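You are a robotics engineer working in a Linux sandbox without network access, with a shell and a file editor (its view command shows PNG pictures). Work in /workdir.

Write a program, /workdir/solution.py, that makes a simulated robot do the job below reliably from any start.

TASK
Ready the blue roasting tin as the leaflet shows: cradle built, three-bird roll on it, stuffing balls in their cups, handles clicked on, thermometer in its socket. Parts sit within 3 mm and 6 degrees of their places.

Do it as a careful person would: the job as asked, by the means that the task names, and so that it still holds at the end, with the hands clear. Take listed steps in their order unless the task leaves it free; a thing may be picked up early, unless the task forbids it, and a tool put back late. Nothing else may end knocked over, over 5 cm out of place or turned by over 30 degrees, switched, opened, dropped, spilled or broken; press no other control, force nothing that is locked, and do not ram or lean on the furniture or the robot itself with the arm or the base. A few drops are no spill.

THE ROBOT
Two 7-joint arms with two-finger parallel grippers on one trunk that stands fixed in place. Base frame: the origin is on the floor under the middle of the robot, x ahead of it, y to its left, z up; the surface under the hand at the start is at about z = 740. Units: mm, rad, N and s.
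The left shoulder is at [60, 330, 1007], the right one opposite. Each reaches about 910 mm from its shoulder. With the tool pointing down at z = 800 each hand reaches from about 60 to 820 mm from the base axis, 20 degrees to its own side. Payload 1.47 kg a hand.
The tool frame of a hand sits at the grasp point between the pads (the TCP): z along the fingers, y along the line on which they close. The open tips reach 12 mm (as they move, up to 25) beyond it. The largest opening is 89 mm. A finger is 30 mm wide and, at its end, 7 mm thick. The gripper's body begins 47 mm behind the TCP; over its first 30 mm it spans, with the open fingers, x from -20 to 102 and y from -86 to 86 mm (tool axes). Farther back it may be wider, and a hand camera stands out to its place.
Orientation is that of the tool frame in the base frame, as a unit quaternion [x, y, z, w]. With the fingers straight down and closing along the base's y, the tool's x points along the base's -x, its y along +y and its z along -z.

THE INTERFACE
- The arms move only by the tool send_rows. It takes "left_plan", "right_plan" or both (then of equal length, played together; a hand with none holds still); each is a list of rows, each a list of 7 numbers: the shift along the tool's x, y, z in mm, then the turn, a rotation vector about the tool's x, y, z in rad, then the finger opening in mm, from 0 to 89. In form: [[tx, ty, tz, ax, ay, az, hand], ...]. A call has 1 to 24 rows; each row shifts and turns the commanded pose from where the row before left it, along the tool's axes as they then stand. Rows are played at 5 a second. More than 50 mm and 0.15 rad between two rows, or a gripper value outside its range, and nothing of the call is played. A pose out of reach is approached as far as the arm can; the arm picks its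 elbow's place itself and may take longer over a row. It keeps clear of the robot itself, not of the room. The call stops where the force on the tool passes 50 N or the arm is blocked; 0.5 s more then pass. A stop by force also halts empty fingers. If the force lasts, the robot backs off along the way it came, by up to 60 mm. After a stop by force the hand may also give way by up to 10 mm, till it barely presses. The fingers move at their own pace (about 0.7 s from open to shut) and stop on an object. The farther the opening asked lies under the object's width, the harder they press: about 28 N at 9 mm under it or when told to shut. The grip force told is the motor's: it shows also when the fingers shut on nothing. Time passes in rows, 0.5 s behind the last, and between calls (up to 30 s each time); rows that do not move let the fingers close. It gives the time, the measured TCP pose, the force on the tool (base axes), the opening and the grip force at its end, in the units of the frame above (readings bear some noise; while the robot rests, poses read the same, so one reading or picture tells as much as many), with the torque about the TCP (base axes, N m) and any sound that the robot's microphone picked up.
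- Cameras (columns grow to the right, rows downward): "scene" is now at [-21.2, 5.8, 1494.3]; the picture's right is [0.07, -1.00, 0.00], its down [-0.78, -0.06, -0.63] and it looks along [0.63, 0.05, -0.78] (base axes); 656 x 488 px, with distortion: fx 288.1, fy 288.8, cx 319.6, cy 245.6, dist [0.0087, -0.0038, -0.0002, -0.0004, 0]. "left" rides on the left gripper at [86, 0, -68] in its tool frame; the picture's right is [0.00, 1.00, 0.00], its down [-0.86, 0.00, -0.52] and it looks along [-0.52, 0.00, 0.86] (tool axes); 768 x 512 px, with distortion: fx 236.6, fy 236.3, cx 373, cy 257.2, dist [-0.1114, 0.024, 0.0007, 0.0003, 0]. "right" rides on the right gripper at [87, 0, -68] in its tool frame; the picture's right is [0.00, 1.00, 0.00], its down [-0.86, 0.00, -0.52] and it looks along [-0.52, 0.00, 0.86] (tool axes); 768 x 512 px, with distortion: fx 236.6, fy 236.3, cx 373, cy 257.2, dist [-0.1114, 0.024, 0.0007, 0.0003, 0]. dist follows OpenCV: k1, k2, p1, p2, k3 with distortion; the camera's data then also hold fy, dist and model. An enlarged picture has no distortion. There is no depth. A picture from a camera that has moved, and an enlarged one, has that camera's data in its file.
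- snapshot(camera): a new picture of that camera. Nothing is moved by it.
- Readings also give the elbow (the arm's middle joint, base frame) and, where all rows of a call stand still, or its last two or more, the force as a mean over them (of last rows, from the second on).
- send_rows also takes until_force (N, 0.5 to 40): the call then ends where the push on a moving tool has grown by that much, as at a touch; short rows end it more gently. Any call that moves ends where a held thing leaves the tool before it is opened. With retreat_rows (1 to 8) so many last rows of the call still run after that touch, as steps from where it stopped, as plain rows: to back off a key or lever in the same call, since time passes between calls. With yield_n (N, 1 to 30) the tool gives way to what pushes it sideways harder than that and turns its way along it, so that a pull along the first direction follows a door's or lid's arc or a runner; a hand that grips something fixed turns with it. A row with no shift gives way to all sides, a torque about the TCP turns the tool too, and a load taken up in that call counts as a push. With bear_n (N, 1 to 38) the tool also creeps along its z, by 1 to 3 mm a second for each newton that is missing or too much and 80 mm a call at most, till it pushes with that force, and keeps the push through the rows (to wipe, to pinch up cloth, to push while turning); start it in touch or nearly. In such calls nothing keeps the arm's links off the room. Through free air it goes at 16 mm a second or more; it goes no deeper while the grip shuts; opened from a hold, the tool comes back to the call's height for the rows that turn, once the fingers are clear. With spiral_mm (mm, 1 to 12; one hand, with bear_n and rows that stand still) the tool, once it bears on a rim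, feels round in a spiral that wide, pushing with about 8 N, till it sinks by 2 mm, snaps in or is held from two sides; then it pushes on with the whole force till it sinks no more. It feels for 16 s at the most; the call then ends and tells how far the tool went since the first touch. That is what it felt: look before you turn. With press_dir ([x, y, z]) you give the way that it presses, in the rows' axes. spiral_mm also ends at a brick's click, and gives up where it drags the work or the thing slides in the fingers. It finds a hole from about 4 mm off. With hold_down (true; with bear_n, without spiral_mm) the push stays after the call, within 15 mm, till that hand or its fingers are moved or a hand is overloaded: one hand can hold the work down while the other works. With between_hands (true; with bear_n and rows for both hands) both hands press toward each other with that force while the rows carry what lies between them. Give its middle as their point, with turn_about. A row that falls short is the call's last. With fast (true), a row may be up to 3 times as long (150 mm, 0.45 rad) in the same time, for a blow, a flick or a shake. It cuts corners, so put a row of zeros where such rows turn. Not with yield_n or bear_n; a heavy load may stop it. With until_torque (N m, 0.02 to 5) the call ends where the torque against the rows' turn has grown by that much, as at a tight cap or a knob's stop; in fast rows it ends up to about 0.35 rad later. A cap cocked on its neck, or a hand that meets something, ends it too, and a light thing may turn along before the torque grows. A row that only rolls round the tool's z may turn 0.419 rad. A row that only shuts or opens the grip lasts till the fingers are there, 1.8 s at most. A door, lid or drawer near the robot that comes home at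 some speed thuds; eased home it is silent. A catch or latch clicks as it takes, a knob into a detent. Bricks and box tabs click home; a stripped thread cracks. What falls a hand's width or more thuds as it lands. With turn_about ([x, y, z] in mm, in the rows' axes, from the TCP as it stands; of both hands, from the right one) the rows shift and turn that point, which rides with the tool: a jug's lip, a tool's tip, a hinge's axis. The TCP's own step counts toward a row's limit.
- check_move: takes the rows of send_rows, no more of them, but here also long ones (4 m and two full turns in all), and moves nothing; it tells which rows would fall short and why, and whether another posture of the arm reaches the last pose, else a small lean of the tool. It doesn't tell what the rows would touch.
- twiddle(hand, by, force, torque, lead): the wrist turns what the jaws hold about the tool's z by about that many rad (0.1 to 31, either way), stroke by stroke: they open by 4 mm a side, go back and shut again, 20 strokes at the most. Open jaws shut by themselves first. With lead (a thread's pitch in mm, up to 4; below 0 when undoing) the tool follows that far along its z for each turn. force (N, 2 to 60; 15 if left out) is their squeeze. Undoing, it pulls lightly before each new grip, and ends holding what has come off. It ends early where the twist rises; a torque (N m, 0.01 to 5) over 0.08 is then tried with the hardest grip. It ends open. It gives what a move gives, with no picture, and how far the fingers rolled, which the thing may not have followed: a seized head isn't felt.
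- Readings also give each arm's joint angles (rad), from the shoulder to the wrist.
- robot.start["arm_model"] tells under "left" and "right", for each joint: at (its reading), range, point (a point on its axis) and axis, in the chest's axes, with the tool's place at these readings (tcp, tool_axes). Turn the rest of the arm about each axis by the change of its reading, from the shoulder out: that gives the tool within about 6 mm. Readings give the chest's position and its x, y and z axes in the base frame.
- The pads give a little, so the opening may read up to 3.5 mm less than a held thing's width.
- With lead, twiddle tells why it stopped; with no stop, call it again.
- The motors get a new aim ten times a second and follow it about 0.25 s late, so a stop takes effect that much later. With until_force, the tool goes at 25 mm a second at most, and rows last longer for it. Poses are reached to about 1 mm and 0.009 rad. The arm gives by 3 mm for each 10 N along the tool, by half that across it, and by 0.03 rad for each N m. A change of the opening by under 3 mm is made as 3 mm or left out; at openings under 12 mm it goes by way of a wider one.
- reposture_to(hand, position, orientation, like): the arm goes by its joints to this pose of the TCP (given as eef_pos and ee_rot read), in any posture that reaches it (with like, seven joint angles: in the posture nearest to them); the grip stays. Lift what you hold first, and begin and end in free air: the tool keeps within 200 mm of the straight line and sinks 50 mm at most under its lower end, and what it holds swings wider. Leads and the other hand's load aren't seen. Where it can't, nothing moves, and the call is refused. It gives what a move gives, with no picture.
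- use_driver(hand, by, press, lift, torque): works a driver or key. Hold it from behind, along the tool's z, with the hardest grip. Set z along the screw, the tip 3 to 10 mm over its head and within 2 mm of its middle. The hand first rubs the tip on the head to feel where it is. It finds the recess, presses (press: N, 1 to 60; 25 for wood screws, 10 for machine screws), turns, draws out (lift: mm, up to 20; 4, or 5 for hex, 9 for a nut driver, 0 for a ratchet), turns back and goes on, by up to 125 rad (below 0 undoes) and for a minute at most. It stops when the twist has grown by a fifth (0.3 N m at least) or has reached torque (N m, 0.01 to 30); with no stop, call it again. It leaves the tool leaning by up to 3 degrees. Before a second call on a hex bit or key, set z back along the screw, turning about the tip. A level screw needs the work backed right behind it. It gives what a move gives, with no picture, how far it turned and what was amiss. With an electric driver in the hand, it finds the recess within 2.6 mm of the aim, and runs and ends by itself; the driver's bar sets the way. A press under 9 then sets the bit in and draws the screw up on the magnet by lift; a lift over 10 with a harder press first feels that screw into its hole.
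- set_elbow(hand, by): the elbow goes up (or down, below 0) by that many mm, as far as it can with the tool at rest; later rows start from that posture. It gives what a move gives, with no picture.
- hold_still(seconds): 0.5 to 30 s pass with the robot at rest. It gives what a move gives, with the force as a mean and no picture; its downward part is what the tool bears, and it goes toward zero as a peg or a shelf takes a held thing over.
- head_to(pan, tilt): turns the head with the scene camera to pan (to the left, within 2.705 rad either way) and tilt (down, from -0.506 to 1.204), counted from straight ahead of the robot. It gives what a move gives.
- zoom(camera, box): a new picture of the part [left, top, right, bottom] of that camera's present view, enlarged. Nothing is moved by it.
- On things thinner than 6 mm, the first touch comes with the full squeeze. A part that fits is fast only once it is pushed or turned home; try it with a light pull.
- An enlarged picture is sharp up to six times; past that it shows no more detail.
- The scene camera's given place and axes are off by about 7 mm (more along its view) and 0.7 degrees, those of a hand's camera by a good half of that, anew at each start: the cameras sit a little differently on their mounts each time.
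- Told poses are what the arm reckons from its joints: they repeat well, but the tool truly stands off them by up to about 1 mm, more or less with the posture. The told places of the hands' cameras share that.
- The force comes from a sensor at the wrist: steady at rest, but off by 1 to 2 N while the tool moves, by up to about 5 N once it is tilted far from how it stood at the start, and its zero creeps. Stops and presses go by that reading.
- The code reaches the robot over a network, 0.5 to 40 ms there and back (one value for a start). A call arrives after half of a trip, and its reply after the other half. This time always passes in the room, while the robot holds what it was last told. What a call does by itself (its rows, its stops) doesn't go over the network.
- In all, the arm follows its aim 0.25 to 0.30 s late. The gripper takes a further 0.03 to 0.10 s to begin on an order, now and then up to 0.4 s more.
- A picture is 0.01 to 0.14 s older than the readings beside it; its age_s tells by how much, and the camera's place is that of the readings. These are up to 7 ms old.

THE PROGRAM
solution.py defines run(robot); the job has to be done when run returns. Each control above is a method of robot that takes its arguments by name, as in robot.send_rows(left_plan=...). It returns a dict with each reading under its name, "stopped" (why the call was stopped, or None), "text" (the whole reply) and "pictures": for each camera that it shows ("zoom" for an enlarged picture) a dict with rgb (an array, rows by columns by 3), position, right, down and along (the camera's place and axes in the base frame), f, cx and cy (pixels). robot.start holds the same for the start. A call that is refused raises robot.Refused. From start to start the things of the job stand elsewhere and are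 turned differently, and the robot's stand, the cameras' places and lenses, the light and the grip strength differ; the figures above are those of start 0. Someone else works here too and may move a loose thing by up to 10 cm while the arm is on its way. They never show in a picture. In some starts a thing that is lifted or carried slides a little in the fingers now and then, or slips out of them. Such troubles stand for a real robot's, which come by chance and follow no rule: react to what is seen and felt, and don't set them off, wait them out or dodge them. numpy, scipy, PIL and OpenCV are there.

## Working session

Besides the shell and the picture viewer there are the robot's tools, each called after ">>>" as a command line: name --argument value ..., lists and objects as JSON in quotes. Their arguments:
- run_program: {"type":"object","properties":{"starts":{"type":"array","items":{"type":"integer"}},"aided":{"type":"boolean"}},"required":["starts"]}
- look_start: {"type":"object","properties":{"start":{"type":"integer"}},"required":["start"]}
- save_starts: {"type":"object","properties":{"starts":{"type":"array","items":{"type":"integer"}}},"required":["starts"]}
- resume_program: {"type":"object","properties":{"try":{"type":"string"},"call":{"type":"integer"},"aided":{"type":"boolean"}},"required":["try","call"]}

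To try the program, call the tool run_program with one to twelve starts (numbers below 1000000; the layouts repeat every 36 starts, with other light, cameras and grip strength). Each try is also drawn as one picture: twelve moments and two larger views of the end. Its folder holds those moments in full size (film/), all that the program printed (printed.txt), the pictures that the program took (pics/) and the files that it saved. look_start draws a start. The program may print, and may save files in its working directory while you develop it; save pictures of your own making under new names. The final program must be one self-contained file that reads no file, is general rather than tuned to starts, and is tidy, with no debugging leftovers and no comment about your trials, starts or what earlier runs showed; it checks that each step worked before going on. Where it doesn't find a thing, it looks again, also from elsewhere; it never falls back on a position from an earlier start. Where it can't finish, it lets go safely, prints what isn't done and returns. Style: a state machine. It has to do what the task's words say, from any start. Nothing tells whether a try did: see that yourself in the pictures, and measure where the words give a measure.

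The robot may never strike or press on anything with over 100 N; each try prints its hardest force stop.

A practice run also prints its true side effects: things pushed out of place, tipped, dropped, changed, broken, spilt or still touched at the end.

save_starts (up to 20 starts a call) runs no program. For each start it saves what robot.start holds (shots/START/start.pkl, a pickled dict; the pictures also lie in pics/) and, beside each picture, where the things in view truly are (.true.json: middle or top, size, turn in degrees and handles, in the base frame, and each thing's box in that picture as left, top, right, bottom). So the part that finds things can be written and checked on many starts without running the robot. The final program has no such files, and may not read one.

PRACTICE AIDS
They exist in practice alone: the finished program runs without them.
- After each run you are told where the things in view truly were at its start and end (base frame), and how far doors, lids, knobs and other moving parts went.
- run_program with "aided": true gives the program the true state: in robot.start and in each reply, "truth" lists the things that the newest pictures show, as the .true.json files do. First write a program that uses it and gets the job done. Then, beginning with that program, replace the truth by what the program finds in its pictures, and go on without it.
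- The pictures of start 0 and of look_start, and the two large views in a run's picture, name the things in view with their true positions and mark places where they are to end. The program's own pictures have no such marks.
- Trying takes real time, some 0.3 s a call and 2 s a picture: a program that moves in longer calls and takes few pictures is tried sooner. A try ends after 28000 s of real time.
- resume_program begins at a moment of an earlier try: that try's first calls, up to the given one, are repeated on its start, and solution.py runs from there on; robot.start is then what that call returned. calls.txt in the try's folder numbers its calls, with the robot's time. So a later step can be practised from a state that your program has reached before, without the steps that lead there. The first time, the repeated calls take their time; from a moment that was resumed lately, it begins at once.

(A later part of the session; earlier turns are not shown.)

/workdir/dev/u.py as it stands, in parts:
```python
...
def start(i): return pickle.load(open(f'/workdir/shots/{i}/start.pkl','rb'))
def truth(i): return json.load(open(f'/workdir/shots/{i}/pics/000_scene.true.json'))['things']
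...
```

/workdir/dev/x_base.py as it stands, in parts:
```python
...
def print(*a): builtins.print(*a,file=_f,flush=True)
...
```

```bash
cd /workdir; cat src/10_geom.py src/20_shape.py src/30_picture.py
```

```text
import itertools

import cv2
import numpy as np
from scipy.optimize import least_squares
from scipy.spatial.transform import Rotation

# ---------------------------------------------------------------- rigid poses (4 x 4, mm)

X, Y, Z = np.eye(3)


def unit(v):
    v = np.asarray(v, float)
    return v / np.maximum(np.linalg.norm(v, axis=-1, keepdims=True), 1e-9)


def shift(x=0.0, y=0.0, z=0.0):
    T = np.eye(4)
    T[:3, 3] = x, y, z
    return T


def turn(axis, degrees):
    return twist([0, 0, 0, *(unit(axis) * degrees)])


def twist(v):
    """The pose with shift v[:3] and rotation vector v[3:] (degrees)."""
    T = shift(*v[:3])
    T[:3, :3] = cv2.Rodrigues(np.radians(np.asarray(v[3:], float)))[0]
    return T


def untwist(T):
    return np.r_[T[:3, 3], Rotation.from_matrix(T[:3, :3]).as_rotvec(degrees=True)]


def inverse(T):
    out = np.eye(4)
    out[:3, :3] = T[:3, :3].T
    out[:3, 3] = -T[:3, :3].T @ T[:3, 3]
    return out


def carry(T, points):
    return np.asarray(points, float) @ T[:3, :3].T + T[:3, 3]


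def flat(x, y, z, yaw):
    return shift(x, y, z) @ turn(Z, yaw)


def yaw_of(T):
    return np.degrees(np.arctan2(T[1, 0], T[0, 0]))


def wrap(degrees, period=360.0):
    return (degrees + period / 2) % period - period / 2


def apart(A, B):
    """Distance (mm) and angle (degrees) between two poses."""
    v = untwist(inverse(A) @ B)
    return np.linalg.norm(v[:3]), np.linalg.norm(v[3:])


def axes_pose(origin, x, z):
    z = unit(z)
    x = unit(x - z * (z @ x))
    T = shift(*origin)
    T[:3, :3] = np.c_[x, np.cross(z, x), z]
    return T


# ---------------------------------------------------------------- shapes

class Shape:
    """A part in its own frame: sample points on its edges, and the convex solids that can hide them."""

    PLANES = 14

    def __init__(self, spacing=3.0):
        self.spacing = spacing
        self.points = np.zeros((0, 3))
        self.tangents = np.zeros((0, 3))
        self.rounds = np.zeros((0, 7))
        self.solids = np.zeros((0, self.PLANES, 4))

    def _steps(self, length):
        n = max(1, int(round(length / self.spacing + 0.013)))
        return (np.arange(n)[:, None] + 0.5) / n

    def line(self, corners, T=np.eye(4), closed=False):
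        corners = carry(T, corners)
        ends = np.roll(corners, -1, axis=0)
        for a, b in list(zip(corners, ends))[:None if closed else -1]:
            points = a + self._steps(np.linalg.norm(b - a)) * (b - a)
            self.points = np.r_[self.points, points]
            self.tangents = np.r_[self.tangents, np.tile(unit(b - a), (len(points), 1))]
        return self

    def circle(self, radius, z, T=np.eye(4), first=0.0, sweep=360.0):
        a = np.radians(first + sweep * self._steps(max(np.radians(sweep) * radius, sweep / 36 * self.spacing)))
        self.points = np.r_[self.points, carry(T, np.c_[radius * np.cos(a), radius * np.sin(a), a * 0 + z])]
        self.tangents = np.r_[self.tangents, np.c_[-np.sin(a), np.cos(a), a * 0] @ T[:3, :3].T]
        return self

    def prism(self, outline, z0, z1, T=np.eye(4)):
        """A solid over a convex, anticlockwise outline."""
        outline = np.asarray(outline, float)
        side = unit(np.roll(outline, -1, axis=0) - outline)
        normals = np.r_[np.c_[side[:, 1], -side[:, 0], side[:, 0] * 0], [Z, -Z]]
        offsets = np.r_[(normals[:-2, :2] * outline).sum(1), z1, -z0]
        normals = normals @ T[:3, :3].T
        planes = np.c_[normals, offsets + normals @ T[:3, 3]]
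        self.solids = np.r_[self.solids, planes[np.arange(self.PLANES) % len(planes)][None]]
        return self

    def box(self, low, high, T=np.eye(4), edges=False):
        (x0, y0, z0), (x1, y1, z1) = np.minimum(low, high), np.maximum(low, high)
        outline = [(x0, y0), (x1, y0), (x1, y1), (x0, y1)]
        if edges:
            self.extrusion(outline, z0, z1, T)
        return self.prism(outline, z0, z1, T)

    def extrusion(self, outline, z0, z1, T=np.eye(4)):
        for z in (z0, z1):
            self.line([(x, y, z) for x, y in outline], T, closed=True)
        for x, y in outline:
            self.line([(x, y, z0), (x, y, z1)], T)
        return self

    def cylinder(self, radius, z0, z1, T=np.eye(4), rims=(0, 1)):
        for k in rims:
            self.circle(radius, (z0, z1)[k], T)
        middles = carry(T, np.array([0, 0, z0]) + self._steps(z1 - z0) * [0, 0, z1 - z0])
        self.rounds = np.r_[self.rounds, np.c_[middles, np.tile([*T[:3, 2], radius], (len(middles), 1))]]
        a = np.radians(np.arange(12) * 30)
        return self.prism(np.c_[np.cos(a), np.sin(a)] * radius, z0, z1, T)

    def solids_at(self, T):
        normals = self.solids[..., :3] @ T[:3, :3].T
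        return np.concatenate([normals, (self.solids[..., 3] + normals @ T[:3, 3])[..., None]], -1)

    def add(self, other, T=np.eye(4)):
        self.points = np.r_[self.points, carry(T, other.points)]
        self.tangents = np.r_[self.tangents, other.tangents @ T[:3, :3].T]
        r = other.rounds
        self.rounds = np.r_[self.rounds, np.c_[carry(T, r[:, :3]), r[:, 3:6] @ T[:3, :3].T, r[:, 6]]]
        self.solids = np.r_[self.solids, other.solids_at(T)]
        return self

    def edges(self, eye):
        """Edge points and tangents, with the outlines of the round parts as seen from eye."""
        middles, axes, radii = self.rounds[:, :3], self.rounds[:, 3:6], self.rounds[:, 6:]
        sight = eye - middles
        sight -= axes * (sight * axes).sum(1, keepdims=True)
        sine = np.minimum(radii / np.maximum(np.linalg.norm(sight, axis=1, keepdims=True), 1e-6), 1)
        near = middles + radii * sine * unit(sight)
        side = radii * np.sqrt(1 - sine ** 2) * np.cross(axes, unit(sight))
        return np.r_[self.points, near + side, near - side], np.r_[self.tangents, axes, axes]


def hidden(points, eye, solids, margin=-0.2):
    """Which points lie behind (or in) one of the solids, grown by margin."""
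    out = np.zeros(len(points), bool)
    for planes in solids:
        room = planes[:, 3] + margin - points @ planes[:, :3].T
        rate = (eye - points) @ planes[:, :3].T
        t = room / np.where(np.abs(rate) < 1e-9, 1e-9, rate)
        out |= np.where(rate < -1e-9, t, 0).max(1).clip(0) < np.where(rate >= -1e-9, t, 1).min(1).clip(None, 1)
    return out


# ---------------------------------------------------------------- pictures and model fitting

def camera_pose(data):
    T = shift(*data["position"])
    u, _, v = np.linalg.svd(np.array([data["right"], data["down"], data["along"]]).T)
    T[:3, :3] = u @ v
    return T


class Picture:
    """An enlarged, undistorted picture. screens are solids (base frame) that may stand in the way."""

    def __init__(self, data, mount=np.eye(4), screens=()):
        self.rgb = np.ascontiguousarray(data["rgb"])
        self.told = camera_pose(data)
        self.pose = self.told @ mount
        self.f, self.centre = data["f"], np.array([data["cx"], data["cy"]])
        self.screens = list(screens)
        self.size = np.array(self.rgb.shape[1::-1])
        self.tone = cv2.GaussianBlur(np.log(self.rgb.astype(np.float32) + 25), (0, 0), 0.9)
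        self._fields = {}

    @property
    def eye(self):
        return self.pose[:3, 3]

    def project(self, points, pose=None):
        local = carry(inverse(self.pose if pose is None else pose), points)
        return self.f * local[..., :2] / np.maximum(local[..., 2:], 1.0) + self.centre

    def rays(self, pixels):
        pixels = (np.asarray(pixels, float) - self.centre) / self.f
        return unit(np.concatenate([pixels, np.ones_like(pixels[..., :1])], -1)) @ self.pose[:3, :3].T

    def at_height(self, pixels, z):
        rays = self.rays(pixels)
        return self.eye + rays * (z - self.eye[2]) / np.minimum(rays[..., 2:], -0.02)

    def scale(self, point):
        """Pixels per mm at a point."""
        return self.f / max((point - self.eye) @ self.pose[:3, 2], 10.0)

    def shows(self, pixels, border=4):
        return ((pixels >= border) & (pixels < self.size - border)).all(-1)

    def field(self, blur):
        """Edge direction as a doubled-angle complex number: 1 long on a clear edge, 0 on a plain surface."""
        blur = round(blur * 2) / 2
        if blur not in self._fields:
            if blur:
                field = cv2.GaussianBlur(self.field(0).view(np.float32).reshape(*self.size[::-1], 2), (0, 0), blur)
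            else:
                gx, gy = (cv2.Sobel(self.tone, -1, *d, scale=0.125) for d in ((1, 0), (0, 1)))
                xx, yy, xy = (cv2.GaussianBlur((a * b).sum(2), (0, 0), 0.7) for a, b in ((gx, gx), (gy, gy), (gx, gy)))
                floor = 8 * np.median((xx + yy)[::4, ::4]) + 2e-4
                field = np.dstack([xx - yy, 2 * xy]) / (xx + yy + floor)[..., None]
            self._fields[blur] = np.ascontiguousarray(field, np.float32).view(np.complex64)[..., 0]
        return self._fields[blur]

    def outline(self, shape, T, most=None):
        """The shape's edges that this picture shows: points (shape frame), pixels and normals."""
        eye = carry(inverse(T), self.eye)
        points, tangents = shape.edges(eye)
        pixels = self.project(carry(T, points))
        keep = self.shows(pixels) & (np.abs((unit(points - eye) * tangents).sum(1)) < 0.95)
        keep[keep] = ~hidden(points[keep], eye, shape.solids)
        keep[keep] = ~hidden(carry(T, points[keep]), self.eye, self.screens, 1.0)
        index = np.flatnonzero(keep)
        if most and len(index) > most:
            index = index[np.linspace(0, len(index) - 1, most).astype(int)]
        along = unit(self.project(carry(T, points[index] + 0.2 * tangents[index])) - pixels[index])
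        return points[index], pixels[index], along[:, ::-1] * [-1, 1]

    def agreement(self, pixels, normals, blur=0.0):
        """Per edge point: 1 where the picture has an edge in that direction, about 0 elsewhere."""
        u, v = np.moveaxis(np.clip(np.rint(pixels), 0, self.size - 1).astype(np.int32), -1, 0)
        return (self.field(blur)[v, u] * (normals[..., 0] - 1j * normals[..., 1]) ** 2).real * self.shows(pixels, 1)

    def matches(self, shape, T, reach):
        """For each shown edge point, the picture's edge across it, at most reach pixels away."""
        points, pixels, normals = self.outline(shape, T)
        if not len(points):
            return points, pixels, normals, np.zeros(0)
        steps = np.arange(-int(reach) - 3, int(reach) + 3.01, 0.5)
        profile = 0
        for side in (-2, 0, 2):
            grid = ((pixels + side * normals[:, ::-1] * [1, -1])[:, None] + steps[:, None] * normals[:, None])
            profile = profile + cv2.remap(self.tone, grid.astype(np.float32), None, cv2.INTER_LINEAR,
                                          borderMode=cv2.BORDER_REPLICATE) / 3
        slope = np.linalg.norm(profile[:, 4:] - profile[:, :-4], axis=2) / 2
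        steps = steps[3:-3]
        left, middle, right = slope[:, :-2], slope[:, 1:-1], slope[:, 2:]
        merit = np.sqrt(middle) * np.exp(-0.5 * (steps / reach) ** 2) * ((middle >= left) & (middle > right))
        row, best = np.arange(len(points)), merit.argmax(1)
        left, middle, right = left[row, best], middle[row, best], right[row, best]
        offset = steps[best] + 0.25 * (right - left) / np.maximum(2 * middle - left - right, 1e-6)
        found = pixels + offset[:, None] * normals
        weight = self.agreement(found, normals).clip(0) * (merit[row, best] > 0)
        keep = weight > 0.15
        return points[keep], found[keep], normals[keep], weight[keep]


def misfit(picture, match, T, camera=None):
    """Robust residuals (pixels) of matched edges for a pose of the shape, and of the camera."""
    points, pixels, normals, weight = match
    error = ((picture.project(carry(T, points), camera) - pixels) * normals).sum(1)
    return np.sign(error) * np.sqrt(weight * np.log1p(error ** 2))


def support(pictures, shape, T):
    """How much of the shape's outline the pictures bear out, from 0 to 1."""
    values = np.concatenate([p.agreement(*p.outline(shape, T)[1:]) for p in pictures])
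    return values.sum() / (len(values) + 8)


def search(pictures, shape, T, span, grain=0.7):
    """The best pose within span (mm and degrees along and about the shape's axes) of T, coarse to fine."""
    span = np.array(span, float)
    random = np.random.default_rng(0)
    size = np.sqrt((shape.edges(carry(inverse(T), pictures[0].eye))[0] ** 2).mean(0))
    lever = np.r_[1, 1, 1, np.radians(np.sqrt((size ** 2).sum() - size ** 2)).clip(0.1)]
    views = [(p, *p.outline(shape, T, 260)) for p in pictures]
    views = [view for view in views if len(view[1])]
    if not views:
        return T
    step = grain
    while np.prod(np.ceil(2 * span * lever / step).clip(1)) > 5000:
        step *= 1.15
    counts = np.ceil(2 * span * lever / step).clip(1).astype(int)
    trials = np.array(list(itertools.product(*[(np.arange(n) + 0.5) / n * 2 - 1 for n in counts]))) * span
    while True:
        turns = Rotation.from_rotvec(trials[:, 3:], degrees=True).as_matrix().astype(np.float32)
        score = 0
        for picture, points, _, normals in views:
            M = (inverse(picture.pose) @ T).astype(np.float32)
            local = points.astype(np.float32) @ (M[:3, :3] @ turns).transpose(0, 2, 1) + carry(M, trials[:, None, :3])
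            pixels = picture.f * local[..., :2] / np.maximum(local[..., 2:], 1) + picture.centre
            blur = min(0.4 * step * picture.scale(T[:3, 3]), 14)
            score = score + picture.agreement(pixels, normals, blur).sum(1)
        best = trials[np.argsort(-score)[:30]]
        if step <= grain:
            return T @ twist(best[0])
        spread = np.minimum(0.8 * step / lever, span)
        trials = np.r_[best, (best[:, None] + random.uniform(-1, 1, (len(best), 40, 6)) * spread).reshape(-1, 6)]
        step *= 0.55


def refine(pictures, shape, T, span, prior=None):
    """T fitted to the edges nearby; it stays near prior, the more so the smaller span is."""
    span = np.array(span, float)
    free = span > 0
    prior = T if prior is None else prior
    v = untwist(inverse(prior) @ T)

    def pose(values):
        v[free] = values
        return prior @ twist(v)

    for reach in (1.2, 0.8, 0.6):
        found = [(p, p.matches(shape, T, max(1.5, reach * p.scale(T[:3, 3])))) for p in pictures]
        result = least_squares(lambda values: np.concatenate(
            [misfit(p, m, pose(values)) for p, m in found] + [4 * values / span[free]]),
            v[free].copy(), method="lm", max_nfev=80, ftol=1e-4)
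        T = pose(result.x)
    return T


def locate(pictures, shape, T, span, grain=0.7):
    """The pose near T that fits the pictures best, and its support."""
    T = refine(pictures, shape, search(pictures, shape, T, span, grain), span, T)
    return T, support(pictures, shape, T)
```

```bash
cd /workdir; cat dev/v.py dev/u.py dev/x_base.py dev/fit_tin2.py dev/fit_frame.py dev/fit_rest.py
```

```text
import sys,glob,json,pickle,time
sys.path.insert(0,'/workdir/dev')
for _f in sorted(glob.glob('/workdir/src/[0-8]*.py')): exec(compile(open(_f).read(),_f,'exec'))
from PIL import Image
np.set_printoptions(precision=2,suppress=True,linewidth=170)
def load(run,n,mount=np.eye(4)):
    f=glob.glob(f'/workdir/runs/{run}*/pics/{n:03d}_*.png')[0]
    c=json.load(open(f[:-4]+'.json')); c['rgb']=np.array(Image.open(f).convert('RGB')); return Picture(c,mount)
def draw(p,items,s=1,gamma=1.0):
    im=cv2.resize(p.rgb,None,fx=s,fy=s,interpolation=cv2.INTER_CUBIC)
    if gamma!=1: im=(255*(im/255.)**gamma).astype(np.uint8)
    cols=[(255,255,0),(0,255,0),(255,0,255),(0,255,255)]
    for k,(sh,T) in enumerate(items):
        _,px,n=p.outline(sh,T)
        for (u,v),(a,b) in zip((px+0.5)*s-0.5,n):
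            cv2.line(im,(int((u-1.2*b)*16),int((v+1.2*a)*16)),(int((u+1.2*b)*16),int((v-1.2*a)*16)),cols[k%4],1,cv2.LINE_AA,4)
    return im
def sheet(ims,cols=2,out='/workdir/m1.png',w=None):
    if w: ims=[cv2.resize(i,(w,w*2//3),interpolation=cv2.INTER_AREA) for i in ims]
    ims=list(ims)
    while len(ims)%cols: ims.append(ims[0]*0)
    Image.fromarray(np.vstack([np.hstack(ims[k:k+cols]) for k in range(0,len(ims),cols)])).save(out)
def tri(obs):
    A=np.zeros((3,3));b=np.zeros(3); L=[(p.eye,p.rays(uv)) for p,uv in obs]
    for o,d in L:
        M=np.eye(3)-np.outer(d,d);A+=M;b+=M@o
    p=np.linalg.solve(A,b)
    return p,np.array([np.linalg.norm(np.cross(p-o,d)) for o,d in L])
def top(p,c,half,z,s=3):
    xs=np.arange(-half[0],half[0],1/s); ys=np.arange(half[1],-half[1],-1/s)
    G=np.stack([*np.meshgrid(xs,ys),np.full((len(ys),len(xs)),z)],-1)
    im=cv2.remap(p.rgb,p.project(carry(c,G)).astype(np.float32),None,cv2.INTER_CUBIC)
    for x in range(-int(half[0]//10)*10,int(half[0]),10):
        for y in range(-int(half[1]//10)*10,int(half[1]),10):
            cv2.circle(im,(int(round((x+half[0])*s)),int(round((half[1]-y)*s))),1 if (x%50 or y%50) else 3,(255,255,0),-1)
    return im
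import pickle,json,numpy as np,cv2
from PIL import Image
from scipy.spatial.transform import Rotation as Rot
np.set_printoptions(precision=2,suppress=True,linewidth=170)
def start(i): return pickle.load(open(f'/workdir/shots/{i}/start.pkl','rb'))
def truth(i): return json.load(open(f'/workdir/shots/{i}/pics/000_scene.true.json'))['things']
def axes(c): return np.array([c['right'],c['down'],c['along']]).T
def K(c): return np.array([[c['f'],0,c['cx']],[0,c.get('fy',c['f']),c['cy']],[0,0,1.]])
def ray(c,uv):
    p=cv2.undistortPoints(np.array(uv,float).reshape(-1,1,2),K(c),np.array(c.get('dist',[0]*5),float)).reshape(-1,2)
    d=np.c_[p,np.ones(len(p))]@axes(c).T
    return d/np.linalg.norm(d,axis=1,keepdims=True)
def onz(c,uv,z):
    d=ray(c,uv); o=np.array(c['position']); return o+d*((z-o[2])/d[:,2])[:,None]
def proj(c,P):
    q=(np.array(P,float).reshape(-1,3)-c['position'])@axes(c)
    x,y=q[:,0]/q[:,2],q[:,1]/q[:,2]
    k=c.get('dist',[0]*5); r2=x*x+y*y; s=1+k[0]*r2+k[1]*r2*r2
    xd=x*s+2*k[2]*x*y+k[3]*(r2+2*x*x); yd=y*s+k[2]*(r2+2*y*y)+2*k[3]*x*y
    return np.c_[c['f']*xd+c['cx'],c.get('fy',c['f'])*yd+c['cy']]
def tri(obs):
    A=np.zeros((3,3));b=np.zeros(3)
    for o,d in obs:
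        M=np.eye(3)-np.outer(d,d);A+=M;b+=M@o
    p=np.linalg.solve(A,b)
    return p,[np.linalg.norm(np.cross(p-o,d)) for o,d in obs]
def pic(run,n):
    import glob
    f=glob.glob(f'/workdir/runs/{run}*/pics/{n:03d}_*.png')[0]
    c=json.load(open(f[:-4]+'.json')); c['rgb']=np.array(Image.open(f).convert('RGB')); return c
def fk(m,q):
    R=np.eye(3);t=np.zeros(3);pts=[]
    for i in range(7):
        p=np.array(m['point'][i]); pts.append(R@p+t)
        Ri=Rot.from_rotvec(np.array(m['axis'][i])*(q[i]-m['at'][i])).as_matrix()
        t=R@(p-Ri@p)+t; R=R@Ri
    return R@np.array(m['tcp'])+t,R@np.array(m['tool_axes']).T,np.array(pts)
import numpy as np, time, pickle, builtins
_f=open("log.txt","w")
def print(*a): builtins.print(*a,file=_f,flush=True)
from scipy.spatial.transform import Rotation as Rot
def down(yaw=0, tilt=0, roll=0):
    return Rot.from_euler('z',yaw,degrees=True).as_matrix()@Rot.from_euler('y',-tilt,degrees=True).as_matrix()@Rot.from_euler('x',roll,degrees=True).as_matrix()@np.diag([-1.,1,-1])
class X:
    def __init__(s,robot):
        s.r=robot; s.last=robot.start; s.gap={'left':89,'right':89}; s.log=[]
    def pose(s,h):
        return np.array(s.last[h+'_eef_pos']),Rot.from_quat(s.last[h+'_ee_rot']).as_matrix()
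    def go(s,h,p,R=None,gap=None,step=45,**kw):
        p0,R0=s.pose(h); p=np.array(p,float)
        if R is None: R=R0
        if gap is not None: s.gap[h]=gap
        rv=Rot.from_matrix(R0.T@R).as_rotvec()
        n=int(max(1,np.ceil(np.linalg.norm(p-p0)/step),np.ceil(np.linalg.norm(rv)/0.14)))
        rows=[];Rc=R0
        for i in range(n):
            rows.append([*(Rc.T@(p-p0)/n),*(rv/n),s.gap[h]]); Rc=Rc@Rot.from_rotvec(rv/n).as_matrix()
        rows=[[float(v) for v in r] for r in rows]
        for k in range(0,n,24):
            t=time.time()
            s.last=s.r.send_rows(**{h+'_plan':rows[k:k+24]},**kw)
        p1,R1=s.pose(h)
        print('go',h,n,'err',(p1-p).round(1),Rot.from_matrix(R1@R.T).as_rotvec().round(4),s.last['stopped'],'t',s.last['t'],'pics',list(s.last['pictures']),'wall %.1f'%(time.time()-t),'F',s.last[h+'_ft_force'],'gap',s.last[h+'_finger_gap'],s.last[h+'_gripper_force'],s.last[h+'_joint angles'])
        return s.last
    def snap(s,cam):
        t=time.time(); r=s.r.snapshot(camera=cam); s.cam=getattr(s,'cam',{}); s.cam[cam]=r['pictures'][cam]
        s.log.append(dict(kind='snap',cam=cam,state={k:v for k,v in r.items() if k not in('pictures','text')},pic={k:v for k,v in r['pictures'][cam].items() if k!='rgb'}))
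        return r
    def zoom_at(s,cam,P,half):
        c=s.r.start['pictures'][cam]
        p,R=s.pose(cam)
        c0=s.r.start['pictures'][cam]; p0=np.array(s.r.start[cam+'_eef_pos']); R0=Rot.from_quat(s.r.start[cam+'_ee_rot']).as_matrix()
        A=R@R0.T@np.array([c0['right'],c0['down'],c0['along']]).T; o=p+R@R0.T@(c0['position']-p0)
        q=A.T@(np.array(P)-o); x,y=q[0]/q[2],q[1]/q[2]
        r2=x*x+y*y; k=1+c0['dist'][0]*r2+c0['dist'][1]*r2*r2
        u,v=c0['f']*x*k+c0['cx'],c0['f']*y*k+c0['cy']
        w=half/q[2]*c0['f']
        box=[int(max(0,u-w)),int(max(0,v-w/1.5)),int(min(767,u+w)),int(min(511,v+w/1.5))]
        t=time.time(); r=s.r.zoom(camera=cam,box=box); z=r['pictures']['zoom']
        print('zoom',box,z['rgb'].shape,z['f'],z['cx'],z['cy'],'wall %.1f'%(time.time()-t))
        s.log.append(dict(kind='zoom',cam=cam,box=box,state={k:v for k,v in r.items() if k not in('pictures','text')},pic={k:v for k,v in z.items() if k!='rgb'}))
        return r
    def look(s,h,P,dist,R,half,side=0):
        # put the camera so that P is on its axis
        ax=R@np.array([-0.52,0,0.86]); ax/=np.linalg.norm(ax)
        o=np.array(P)-ax*dist
        s.go(h,o-R@np.array([86,0,-68.]),R)
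        return s.zoom_at(h,P,half)

def rodr(a,t):
    K=np.array([[0,-a[2],a[1]],[a[2],0,-a[0]],[-a[1],a[0],0]]); return np.eye(3)+np.sin(t)*K+(1-np.cos(t))*K@K
def fkj(m,q):
    R=np.eye(3);t=np.array([0,0,1007.]);pts=[];ax=[]
    for i in range(7):
        p=np.array(m['point'][i]); a=np.array(m['axis'][i]); a=a/np.linalg.norm(a); pts.append(R@p+t); ax.append(R@a)
        Ri=rodr(a,q[i]-m['at'][i]); t=R@(p-Ri@p)+t; R=R@Ri
    P=R@np.array(m['tcp'])+t; ax=np.array(ax); pts=np.array(pts)
    return P,R@np.array(m['tool_axes']).T,np.vstack([np.cross(ax,P-pts).T/500,ax.T])
def ik(m,p,R):
    az=np.arctan2(p[1]-m['point'][0][1],p[0]-60)*m['axis'][0][2]
    q=np.array([az,0.2,0,1.6,0,1.3,0.])
    P,Q,J=fkj(m,q); q[6]=Rot.from_matrix(R@Q.T).as_rotvec()@J[3:,6]
    for i in range(100):
        P,Q,J=fkj(m,q); e=np.r_[(p-P)/500,Rot.from_matrix(R@Q.T).as_rotvec()]
        J[:,2]=0
        d=J.T@np.linalg.solve(J@J.T+1e-4*np.eye(6),e); q=q+d/max(1,np.abs(d).max()/0.3)
    return q,np.abs(e).max()
def _rep(s,h,p,R):
    q,e=ik(s.r.start['arm_model'][h],np.array(p,float),R)
    t=time.time(); t0=s.last['t']
    try: s.last=s.r.reposture_to(hand=h,position=[float(v) for v in p],orientation=Rot.from_matrix(R).as_quat().tolist(),like=q.tolist())
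    except s.r.Refused as ex: print('REFUSED',ex,q.round(2),e); return
    p1,R1=s.pose(h)
    print('rep',h,'err',(p1-p).round(1),Rot.from_matrix(R1@R.T).as_rotvec().round(4),s.last['stopped'],'dt %.1f'%(s.last['t']-t0),'wall %.1f'%(time.time()-t),q.round(2),'%.3f'%e,np.round(s.last[h+'_joint angles'],2))
X.rep=_rep
def _lookr(s,h,P,dist,R,half):
    ax=R@np.array([-0.52,0,0.86]); ax/=np.linalg.norm(ax)
    o=np.array(P)-ax*dist
    s.rep(h,o-R@np.array([86,0,-68.]),R)
    s.last=s.r.hold_still(seconds=0.5)
    return s.zoom_at(h,P,half)
X.lookr=_lookr
def ori(yaw,lean=0,az=0):
    # camera side points to yaw; the tips lean toward az
    a=np.radians(az)
    return Rot.from_rotvec(np.radians(lean)*np.array([np.sin(a),-np.cos(a),0])).as_matrix()@Rot.from_euler('z',yaw,degrees=True).as_matrix()@np.diag([1.,-1,-1])
from v import *
from fit_tin import parfit
init=dict(a=149.9,b=109.9,rz=32,cx1=33.3,cx2=100,cy=85.5,cz=9,ro=17.6,ri=15.0,sx=96,sg=5.4,sw=7.7,sy0=30,sy1=58.6,sy2=62.8,sz=24,kx=130,kz=36,kro=8,kri=4.3,kch=1.5,ch=3,sg2=3.4,kr=9.6)
def build(d):
    s=Shape(3)
    a,b=d['a'],d['b']
    for k in (1,-1):
        s.line([(-a+20,k*b,d['rz']),(a-20,k*b,d['rz'])]); s.line([(k*a,-b+20,d['rz']),(k*a,b-20,d['rz'])])
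        for x in (d['cx1'],d['cx2'],-d['cx1'],-d['cx2']):
            s.circle(d['ro'],d['cz'],shift(x,k*d['cy'])); s.circle(d['ri'],d['cz'],shift(x,k*d['cy']))
        for x in (d['sx'],-d['sx']):
            for j in (1,-1):
                s.box((x+j*d['sg2'],k*d['sy0'],3),(x+j*d['sw'],k*d['sy2'],d['sz']-d['ch']))
                s.box((x+j*d['sg'],k*d['sy0'],3),(x+j*d['sw'],k*d['sy2'],d['sz']))
                s.line([(x+j*d['sg'],k*d['sy1'],d['sz']),(x+j*d['sg'],k*d['sy0'],d['sz']),(x+j*d['sw'],k*d['sy0'],d['sz']),(x+j*d['sw'],k*d['sy2'],d['sz']),(x,k*d['sy2'],d['sz'])])
                s.line([(x+j*d['sg2'],k*d['sy1'],d['sz']-d['ch']),(x+j*d['sg2'],k*d['sy0'],d['sz']-d['ch'])])
            s.line([(x-d['sg2'],k*d['sy1'],d['sz']),(x+d['sg2'],k*d['sy1'],d['sz'])])
    s.cylinder(d['kr'],3,d['kz']-d['kch']-0.3,shift(d['kx']),rims=()); s.circle(d['kro'],d['kz'],shift(d['kx'])); s.circle(d['kri'],d['kz']-d['kch'],shift(d['kx']))
    return s
if __name__=='__main__':
    pics=[load('006',n) for n in (6,11,16,20,25,29,7,12,17,21,26,30)]+[load('003',n) for n in (2,4,5)]
    T=flat(565,60,740,-90); d=init; s=build(d); M=np.eye(4)
    for p in pics[:6]+pics[12:13]:
        Ti,sup=locate([p],s,T,[8,8,6,0,0,1]); p.pose=T@inverse(Ti)@p.pose
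    for p,q in zip(pics[6:12]+pics[13:],pics[:6]+pics[12:13]*2): p.pose=q.pose
    for it,reach in enumerate((1,0.8,0.7,0.6,0.6,0.5,0.5)):
        d,(T,),M,pv,e=parfit(build,d,pics,[T],M,reach,fixed=('sx',) if it<9 else ())
        if it in(3,6): print({k:round(float(v),2) for k,v in d.items()},untwist(T),untwist(M),e)
    print(pv.T)
    np.save('mount2L.npy',M)
    sheet([draw(p,[(build(d),T)]) for p in (pics[13],pics[7],pics[8],pics[10])])
from v import *
from fit_tin import parfit
UP=axes_pose((0,0,0),Y,X)
init=dict(w=58.2,t=3,pin=46.8,pin2=48.2,pz=75,py=53,pr=3,ptop=86.5,n0=4.3,z0=22.3,n1a=16.5,n1b=25,z1=32.5,n2a=38,z2=38.5,t1=42.3,t2=48.3,ch=3,chz=3.5)
def build(d):
    s=Shape(2)
    g=type('g',(),d)
    half=[(g.w,0),(g.w,g.pz),(g.pin2,g.pz),(g.pin,g.z2),(g.n2a,g.z2),(g.n2a,g.t2-g.chz),(g.n2a-g.ch,g.t2),(g.n1b+g.ch,g.t2),(g.n1b,g.t2-g.chz),(g.n1b,g.z1),(g.n1a,g.z1),(g.n1a,g.t1-g.chz),(g.n1a-g.ch,g.t1),(g.n0+g.ch,g.t1),(g.n0,g.t1-g.chz),(g.n0,g.z0)]
    s.extrusion(half+[(-y,z) for y,z in half[::-1]],-g.t,g.t,UP)
    s.box((-g.t,-g.w,0),(g.t,g.w,g.z0))
    for k in (1,-1):
        for y0,y1,z in ((g.n0,g.w,g.z1),(g.n1b,g.w,g.z2),(g.n0,g.n1a,g.t1-g.chz),(g.n1b,g.n2a,g.t2-g.chz),(g.n0+g.ch,g.n1a-g.ch,g.t1),(g.n1b+g.ch,g.n2a-g.ch,g.t2),(g.pin2,g.w,g.pz)):
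            s.box((-g.t,k*y0,0),(g.t,k*y1,z))
        s.cylinder(g.pr,g.pz,g.ptop-1,shift(0,k*g.py),rims=(1,))
    return s
if __name__=='__main__':
    M=np.load('mount2L.npy')
    pics=[load('006',n,M) for n in (34,37,41,44,48,52)]+[load('003',n,M) for n in (7,10,12)]
    Ts=[flat(505,301,748,-86),flat(509,253,748,-86)]; d=init
    for k in range(2):
        Ts[k],sup=locate(pics,build(d),Ts[k],[3,3,0,0,0,2]); print(untwist(Ts[k]),sup)
    for p in pics: p.screens=np.concatenate([build(d).solids_at(T) for T in Ts]+[Shape().box((-40,-50,-8),(40,50,14)).solids_at(Ts[0]@shift(24))]) ; p.screens[...,3]-=1.25
    for it,reach in enumerate((1,0.8,0.7,0.6,0.5)):
        d,Ts,M2,pv,e=parfit(build,d,pics,Ts,M,reach,free_mount=False,tdof=(0,1,4,5))
    print({k:round(float(v),2) for k,v in d.items()},[untwist(T) for T in Ts],e); print(pv.T)
    sheet([draw(p,[(build(d),T) for T in Ts]) for p in (pics[0],pics[2],pics[3],pics[5])])
from v import *
from fit_tin import parfit
AX=axes_pose((0,0,0),Y,X)
def rod(d):
    s=Shape(3); s.cylinder(d['r'],-d['a'],d['a'],AX,rims=()); s.spacing=1.5
    s.cylinder(d['R'],d['a'],d['b'],AX); s.cylinder(d['R'],-d['b'],-d['a'],AX); return s
def handle(d):
    s=Shape(3); s.box((-d['l'],-d['w'],0),(d['l'],d['w'],d['h']),edges=True); s.spacing=1.5
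    for k in (1,-1): s.circle(d['r'],d['h'],shift(k*d['x']))
    return s
def thermo(d):
    s=Shape(2); s.cylinder(d['R'],-d['t'],0); s.cylinder(d['r'],-d['l'],-d['t'],rims=(0,)); return s
def stand(d):
    s=Shape(2); s.cylinder(d['R'],0,d['t']); s.cylinder(d['r'],d['t'],d['h']); s.circle(d['ri'],d['h']-1); return s
M=np.load('mount2L.npy'); ims=[]
def go(build,d,pics,Ts,span,tdof,show,occl=None):
    for k in range(len(Ts)): Ts[k],sup=locate(pics,build(d),Ts[k],span)
    for reach in (1.2,1,0.8,0.6,0.5): d,Ts,M2,pv,e=parfit(build,d,pics,Ts,M,reach,free_mount=False,tdof=tdof,per_view=0.2)
    print({k:round(float(v),2) for k,v in d.items()},e); print(np.array([[*T[:3,3],yaw_of(T),*T[:3,2]] for T in Ts]))
    for k in show: ims.append(draw(pics[k],[(build(d),T) for T in Ts]))
go(rod,dict(r=3.5,R=6,a=100.5,b=108.5),[load('006',n,M) for n in (55,56,60,61,64,65)],[flat(675+32*k,361+2.7*k,759,-85) for k in range(-2,3)],[3,3,2,0,0,1],(0,1,2,5),[1])
go(handle,dict(l=66,w=9,h=16,r=3.6,x=53.3),[load('006',n,M) for n in (69,72,76)],[flat(368,462,740,-8),flat(430,398,740,-14)],[12,12,0,0,0,4],(0,1,5),[1])
ps=[load('006',n,M) for n in (84,88,11,29)]
go(thermo,dict(R=19,t=13,r=3.8,l=70),ps,[axes_pose((700,-6.8,760.2),Z,np.array([-71,7,-2.]))],[2,2,2,3,3,0],(0,1,2,3,4),[0,1])
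go(stand,dict(R=26,t=4,r=10,h=33,ri=4.4),ps[:2],[flat(735.3,-40.8,740,0)],[2,2,0,0,0,0],(0,1),[])
sheet(ims,2,w=700)
```

View /workdir/start0/pics/000_scene.png

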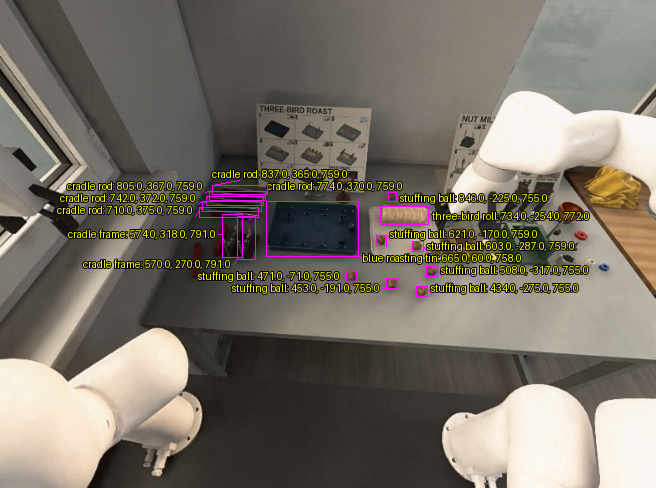

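```bash
cd /workdir; ls runs/002_start0 runs/002_start0/pics runs/007_start13 | head -80; cat dev/cat.py dev/fit_tin.py; python3 -c "
import sys; sys.path.insert(0,'dev')
from u import *
s=start(0); print(s.keys()); print(s['arm_model']); print(s['text'][:1500])
for t in truth(0): print(t)
"
```

```text
runs/002_start0:
calls.txt
film
film.png
pics
printed.txt
solution.py

runs/002_start0/pics:
000_left.json
000_left.png
000_right.json
000_right.png
000_scene.json
000_scene.png
001_zoom.json
001_zoom.png
002_zoom.json
002_zoom.png
003_zoom.json
003_zoom.png
004_zoom.json
004_zoom.png
005_zoom.json
005_zoom.png
006_zoom.json
006_zoom.png
007_zoom.json
007_zoom.png
008_zoom.json
008_zoom.png
009_zoom.json
009_zoom.png

runs/007_start13:
calls.txt
film
film.png
log.pkl
log.txt
pics
printed.txt
solution.py
import sys,glob,cv2,numpy as np
run=sys.argv[1]; w=int(sys.argv[2]); cols=int(sys.argv[3]); ims=[]
for n in sys.argv[4:]:
    f=glob.glob(f'/workdir/runs/{run}*/pics/{int(n):03d}_*.png')[0]
    im=cv2.resize(cv2.imread(f),(w,w*2//3),interpolation=cv2.INTER_AREA); cv2.putText(im,str(n),(3,16),0,0.55,(0,255,255),2); ims.append(im)
while len(ims)%cols: ims.append(ims[0]*0)
cv2.imwrite('/workdir/m1.png',np.vstack([np.hstack(ims[k:k+cols]) for k in range(0,len(ims),cols)]))
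from v import *
names='a b rz rc cx1 cx2 cy cz ro ri sx sg sw sy0 sy1 sy2 sz kx kz kro kri'.split()
init=dict(a=149,b=109,rz=35.5,rc=15,cx1=33.5,cx2=100.5,cy=87,cz=7,ro=18,ri=15,sx=93,sg=3.7,sw=7.3,sy0=28,sy1=58.5,sy2=62,sz=27,kx=132,kz=38,kro=9.5,kri=5)
def build(d):
    s=Shape(3)
    a,b,r=d['a'],d['b'],d['rc']
    for k in (1,-1):
        s.line([(-a+20,k*b,d['rz']),(a-20,k*b,d['rz'])]); s.line([(k*a,-b+20,d['rz']),(k*a,b-20,d['rz'])])
        for x in (d['cx1'],d['cx2'],-d['cx1'],-d['cx2']):
            s.circle(d['ro'],d['cz']-1,shift(x,k*d['cy'])); s.circle(d['ri'],d['cz'],shift(x,k*d['cy']))
        for x in (d['sx'],-d['sx']):
            for j in (1,-1):
                s.box((x+j*d['sg'],k*d['sy0'],3),(x+j*d['sw'],k*d['sy2'],d['sz']))
                s.line([(x+j*d['sg'],k*d['sy1'],d['sz']),(x+j*d['sg'],k*d['sy0'],d['sz']),(x+j*d['sw'],k*d['sy0'],d['sz']),(x+j*d['sw'],k*d['sy2'],d['sz']),(x,k*d['sy2'],d['sz'])])
            s.line([(x-d['sg'],k*d['sy1'],d['sz']),(x+d['sg'],k*d['sy1'],d['sz'])])
    s.cylinder(d['kro'],3,d['kz'],shift(d['kx']),rims=(1,)); s.circle(d['kri'],d['kz'],shift(d['kx']))
    return s
def parfit(build,d,pics,poses,mount,reach,free_mount=True,per_view=0.5,tdof=(0,1,5),fixed=()):
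    names=[k for k in d if k not in fixed]; s0=build(d); nv=len(pics); data=[]
    for p in pics:
        for j,T in enumerate(poses):
            eye=carry(inverse(T),p.eye); P0,_=s0.edges(eye)
            m=p.matches(s0,T,max(1.5,reach*p.scale(T[:3,3])))
            if not len(m[0]): continue
            idx=np.array([np.argmin(((P0-q)**2).sum(1)) for q in m[0]])
            data.append((p,j,eye,idx,m))
    D=[]
    for k in names:
        e=dict(d); e[k]+=1e-3; s1=build(e)
        D.append([(s1.edges(eye)[0][idx]-m[0])/1e-3 for p,j,eye,idx,m in data])
    D=[np.array([Dk[i] for Dk in D]).reshape(len(names),len(data[i][3]),3) for i in range(len(data))]
    n=len(names); nt=len(tdof)*len(poses)
    def un(x):
        Ts=[]
        for j,T in enumerate(poses):
            v=np.zeros(6); v[list(tdof)]=x[n+6+j*len(tdof):n+6+(j+1)*len(tdof)]; Ts.append(T@twist(v))
        return x[:n],mount@twist(x[n:n+6]),Ts,x[n+6+nt:].reshape(nv,3)
    def res(x):
        dd,M,Ts,pv=un(x); out=[dd*0.3,x[n:n+6]*(0.1 if free_mount else 1e3),pv.ravel()*5/per_view]
        for (p,j,eye,idx,m),Di in zip(data,D):
            out.append(misfit(p,(m[0]+np.tensordot(dd,Di,1),*m[1:]),Ts[j],shift(*pv[pics.index(p)])@p.told@M))
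        return np.concatenate(out)
    r=least_squares(res,np.zeros(n+6+nt+3*nv),method='lm',max_nfev=1500,ftol=1e-5)
    dd,M,Ts,pv=un(r.x); e=dict(d)
    for k,v in zip(names,dd): e[k]+=v
    for p,v in zip(pics,pv): p.pose=shift(*v)@p.told@M
    return e,Ts,M,pv,np.sqrt((r.fun**2).mean())
if __name__=='__main__':
    pics=[load('006',n) for n in (6,11,16,20,25,29,7,12,17,21,26,30)]
    T=flat(565,60,740,-90); d=init; s=build(d); M=np.eye(4)
    for p in pics[:6]:
        t=time.time(); Ti,sup=locate([p],s,T,[8,8,6,0,0,1]); print(untwist(inverse(T)@Ti),sup,time.time()-t)
        p.pose=T@inverse(Ti)@p.pose
    for p,q in zip(pics[6:],pics[:6]): p.pose=q.pose
    for reach in (1.5,1.2,1,0.7,0.6):
        d,(T,),M,pv,e=parfit(build,d,pics,[T],M,reach)
        print({k:round(float(v),2) for k,v in d.items()},untwist(T),untwist(M),e)
    print(pv)
    np.save('mount2L.npy',M)
    sheet([draw(p,[(build(d),T)]) for p in (pics[0],pics[7],pics[8],pics[10])])
dict_keys(['stopped', 'text', 't', 'left_eef_pos', 'left_ee_rot', 'left_ft_force', 'left_wrist_torque', 'left_finger_gap', 'left_gripper_force', 'left_joint angles', 'left_elbow', 'right_eef_pos', 'right_ee_rot', 'right_ft_force', 'right_wrist_torque', 'right_finger_gap', 'right_gripper_force', 'right_joint angles', 'right_elbow', 'chest position', 'chest axes', 'head pan, tilt', 'pictures', 'arm_model'])
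{'left': {'at': [-0.79954, -0.60319, 0.09844, 2.13349, 0.05672, 1.60815, 2.42374], 'range': [[-3.05433, 3.05433], [-2.02458, 2.05949], [-3.05433, 3.05433], [-0.05236, 3.15905], [-3.05433, 3.05433], [-1.65806, 3.10669], [-3.05433, 3.05433]], 'point': [[60.0, 330.0, 0.0], [60.0, 330.0, 0.0], [-55.8, 210.8, 241.3], [-22.2, 238.1, 270.9], [236.6, 457.6, 361.3], [236.6, 457.6, 361.3], [294.0, 507.5, 264.4]], 'axis': [[0.0, 0.0, -1.0], [-0.7171, 0.697, 0.0], [0.3954, 0.4068, -0.8235], [-0.6572, 0.7517, 0.0557], [-0.7537, -0.6561, -0.0382], [-0.6566, 0.7543, -0.001], [-0.0013, 0.0002, 1.0]], 'slides': [False, False, False, False, False, False, False], 'tcp': [294.2, 507.5, 114.6], 'tool_axes': [[-1.0, 0.0016, -0.0013], [0.0016, 1.0, -0.0002], [0.0013, -0.0002, -1.0]]}, 'right': {'at': [1.19642, -0.50143, -0.92433, 2.15705, -0.40649, 1.3247, -2.70229], 'range': [[-3.05433, 3.05433], [-2.02458, 2.05949], [-3.05433, 3.05433], [-0.05236, 3.15905], [-3.05433, 3.05433], [-1.65806, 3.10669], [-3.05433, 3.05433]], 'point': [[60.0, -330.0, 0.0], [60.0, -330.0, 0.0], [8.5, -461.1, 256.9], [57.6, -450.6, 272.1], [386.8, -329.2, 257.6], [386.8, -329.2, 257.6], [455.5, -296.7, 160.6]], 'axis': [[0.0, 0.0, 1.0], [-0.9307, 0.3657, 0.0], [-0.1758, -0.4474, 0.8769], [-0.3046, 0.8718, 0.3837], [0.8771, 0.4138, -0.244], [-0.4267, 0.9044, 0.0002], [-0.0004, 0.0001, -1.0]], 'slides': [False, False, False, False, False, False, False], 'tcp': [455.5, -296.7, 10.8], 'tool_axes': [[-1.0, -0.0016, 0.0004], [-0.0016, 1.0, 0.0001], [-0.0004, 0.0001, -1.0]]}}
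t: 0.0
left_eef_pos: [293.9, 507.4, 1121.6]
left_ee_rot: [0.001, 1.0, 0.0, 0.001]
left_ft_force: [0.0, 0.0, 0.0]
left_wrist_torque: [0.0, 0.0, 0.0]
left_finger_gap: 88.8
left_gripper_force: 0.1
left_joint angles: [-0.799, -0.604, 0.098, 2.133, 0.058, 1.607, 2.424]
left_elbow: [-22.0, 237.9, 1277.9]
right_eef_pos: [455.5, -296.7, 1017.8]
right_ee_rot: [-0.001, 1.0, 0.0, 0.0]
right_ft_force: [0.0, 0.0, 0.0]
right_wrist_torque: [0.0, 0.0, 0.0]
right_finger_gap: 88.8
right_gripper_force: 0.0
right_joint angles: [1.196, -0.501, -0.925, 2.157, -0.407, 1.325, -2.702]
right_elbow: [58.0, -451.1, 1279.1]
chest position: [0.1, -0.0, 1007.2]
chest axes: [[1.0, 0.0004, 0.0], [-0.0004, 1.0, 0.0], [0.0, 0.0, 1.0]]
head pan, tilt: [0.072, 0.892]
{'name': 'blue roasting tin', 'centre': [665.0, 60.0, 758.0], 'size': [300.0, 220.0, 36.0], 'yaw': -90.0, 'tilt': 0, 'foot_top_z': [740.0, 776.0], 'box': [266, 201, 358, 256]}
{'name': 'cradle frame', 'centre': [574.0, 318.0, 791.0], 'size': [6.0, 116.0, 87.0], 'yaw': -95.0, 'tilt': 0, 'foot_top_z': [748.0, 835.0], 'box': [222, 214, 242, 257]}
{'name': 'cradle frame', 'centre': [570.0, 270.0, 791.0], 'size': [6.0, 116.0, 87.0], 'yaw': -95.0, 'tilt': 0, 'foot_top_z': [748.0, 835.0], 'box': [237, 216, 255, 259]}
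{'name': 'cradle rod', 'centre': [710.0, 375.0, 759.0], 'size': [217.0, 12.0, 12.0], 'yaw': -95.0, 'tilt': 15, 'foot_top_z': [752.0, 767.0], 'box': [199, 207, 258, 217]}
{'name': 'cradle rod', 'centre': [742.0, 372.0, 759.0], 'size': [217.0, 12.0, 12.0], 'yaw': -95.0, 'tilt': 15, 'foot_top_z': [752.0, 767.0], 'box': [202, 201, 261, 211]}
{'name': 'cradle rod', 'centre': [774.0, 370.0, 759.0], 'size': [217.0, 12.0, 12.0], 'yaw': -95.0, 'tilt': 15, 'foot_top_z': [752.0, 767.0], 'box': [206, 196, 263, 205]}
{'name': 'cradle rod', 'centre': [805.0, 367.0, 759.0], 'size': [217.0, 12.0, 12.0], 'yaw': -95.0, 'tilt': 15, 'foot_top_z': [752.0, 767.0], 'box': [209, 191, 265, 200]}
{'name': 'cradle rod', 'centre': [837.0, 365.0, 759.0], 'size': [217.0, 12.0, 12.0], 'yaw': -95.0, 'tilt': 15, 'foot_top_z': [752.0, 767.0], 'box': [212, 185, 267, 194]}
{'name': 'three-bird roll', 'centre': [734.0, -254.0, 772.0], 'size': [155.0, 58.0, 58.0], 'yaw': -90.0, 'tilt': 11, 'foot_top_z': [738.0, 807.0], 'box': [380, 206, 428, 224]}
{'name': 'stuffing ball', 'centre': [621.0, -170.0, 759.0], 'size': [32.0, 30.0, 31.0], 'yaw': 67.0, 'tilt': 0, 'foot_top_z': [744.0, 775.0], 'box': [376, 235, 386, 245]}
{'name': 'stuffing ball', 'centre': [471.0, -71.0, 755.0], 'size': [32.0, 30.0, 31.0], 'yaw': -67.0, 'tilt': 0, 'foot_top_z': [740.0, 771.0], 'box': [346, 271, 356, 281]}
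{'name': 'stuffing ball', 'centre': [434.0, -275.0, 755.0], 'size': [32.0, 30.0, 31.0], 'yaw': 153.0, 'tilt': 0, 'foot_top_z': [740.0, 771.0], 'box': [416, 286, 427, 296]}
{'name': 'stuffing ball', 'centre': [603.0, -287.0, 759.0], 'size': [32.0, 30.0, 31.0], 'yaw': -13.0, 'tilt': 0, 'foot_top_z': [744.0, 775.0], 'box': [412, 241, 423, 251]}
{'name': 'stuffing ball', 'centre': [508.0, -317.0, 755.0], 'size': [32.0, 30.0, 31.0], 'yaw': 102.0, 'tilt': 0, 'foot_top_z': [740.0, 771.0], 'box': [426, 266, 437, 276]}
{'name': 'stuffing ball', 'centre': [846.0, -225.0, 755.0], 'size': [32.0, 30.0, 31.0], 'yaw': -126.0, 'tilt': 0, 'foot_top_z': [740.0, 771.0], 'box': [388, 192, 396, 201]}
{'name': 'stuffing ball', 'centre': [453.0, -191.0, 755.0], 'size': [32.0, 30.0, 31.0], 'yaw': -87.0, 'tilt': 0, 'foot_top_z': [740.0, 771.0], 'box': [386, 278, 397, 288]}
```

```bash
cd /workdir; python3 dev/cat.py 002 500 3 1 2 3 4 5 6 7 8 9; cp m1.png m2.png; python3 dev/cat.py 006 640 2 115 119 122 126
```

```text
(no output)
```

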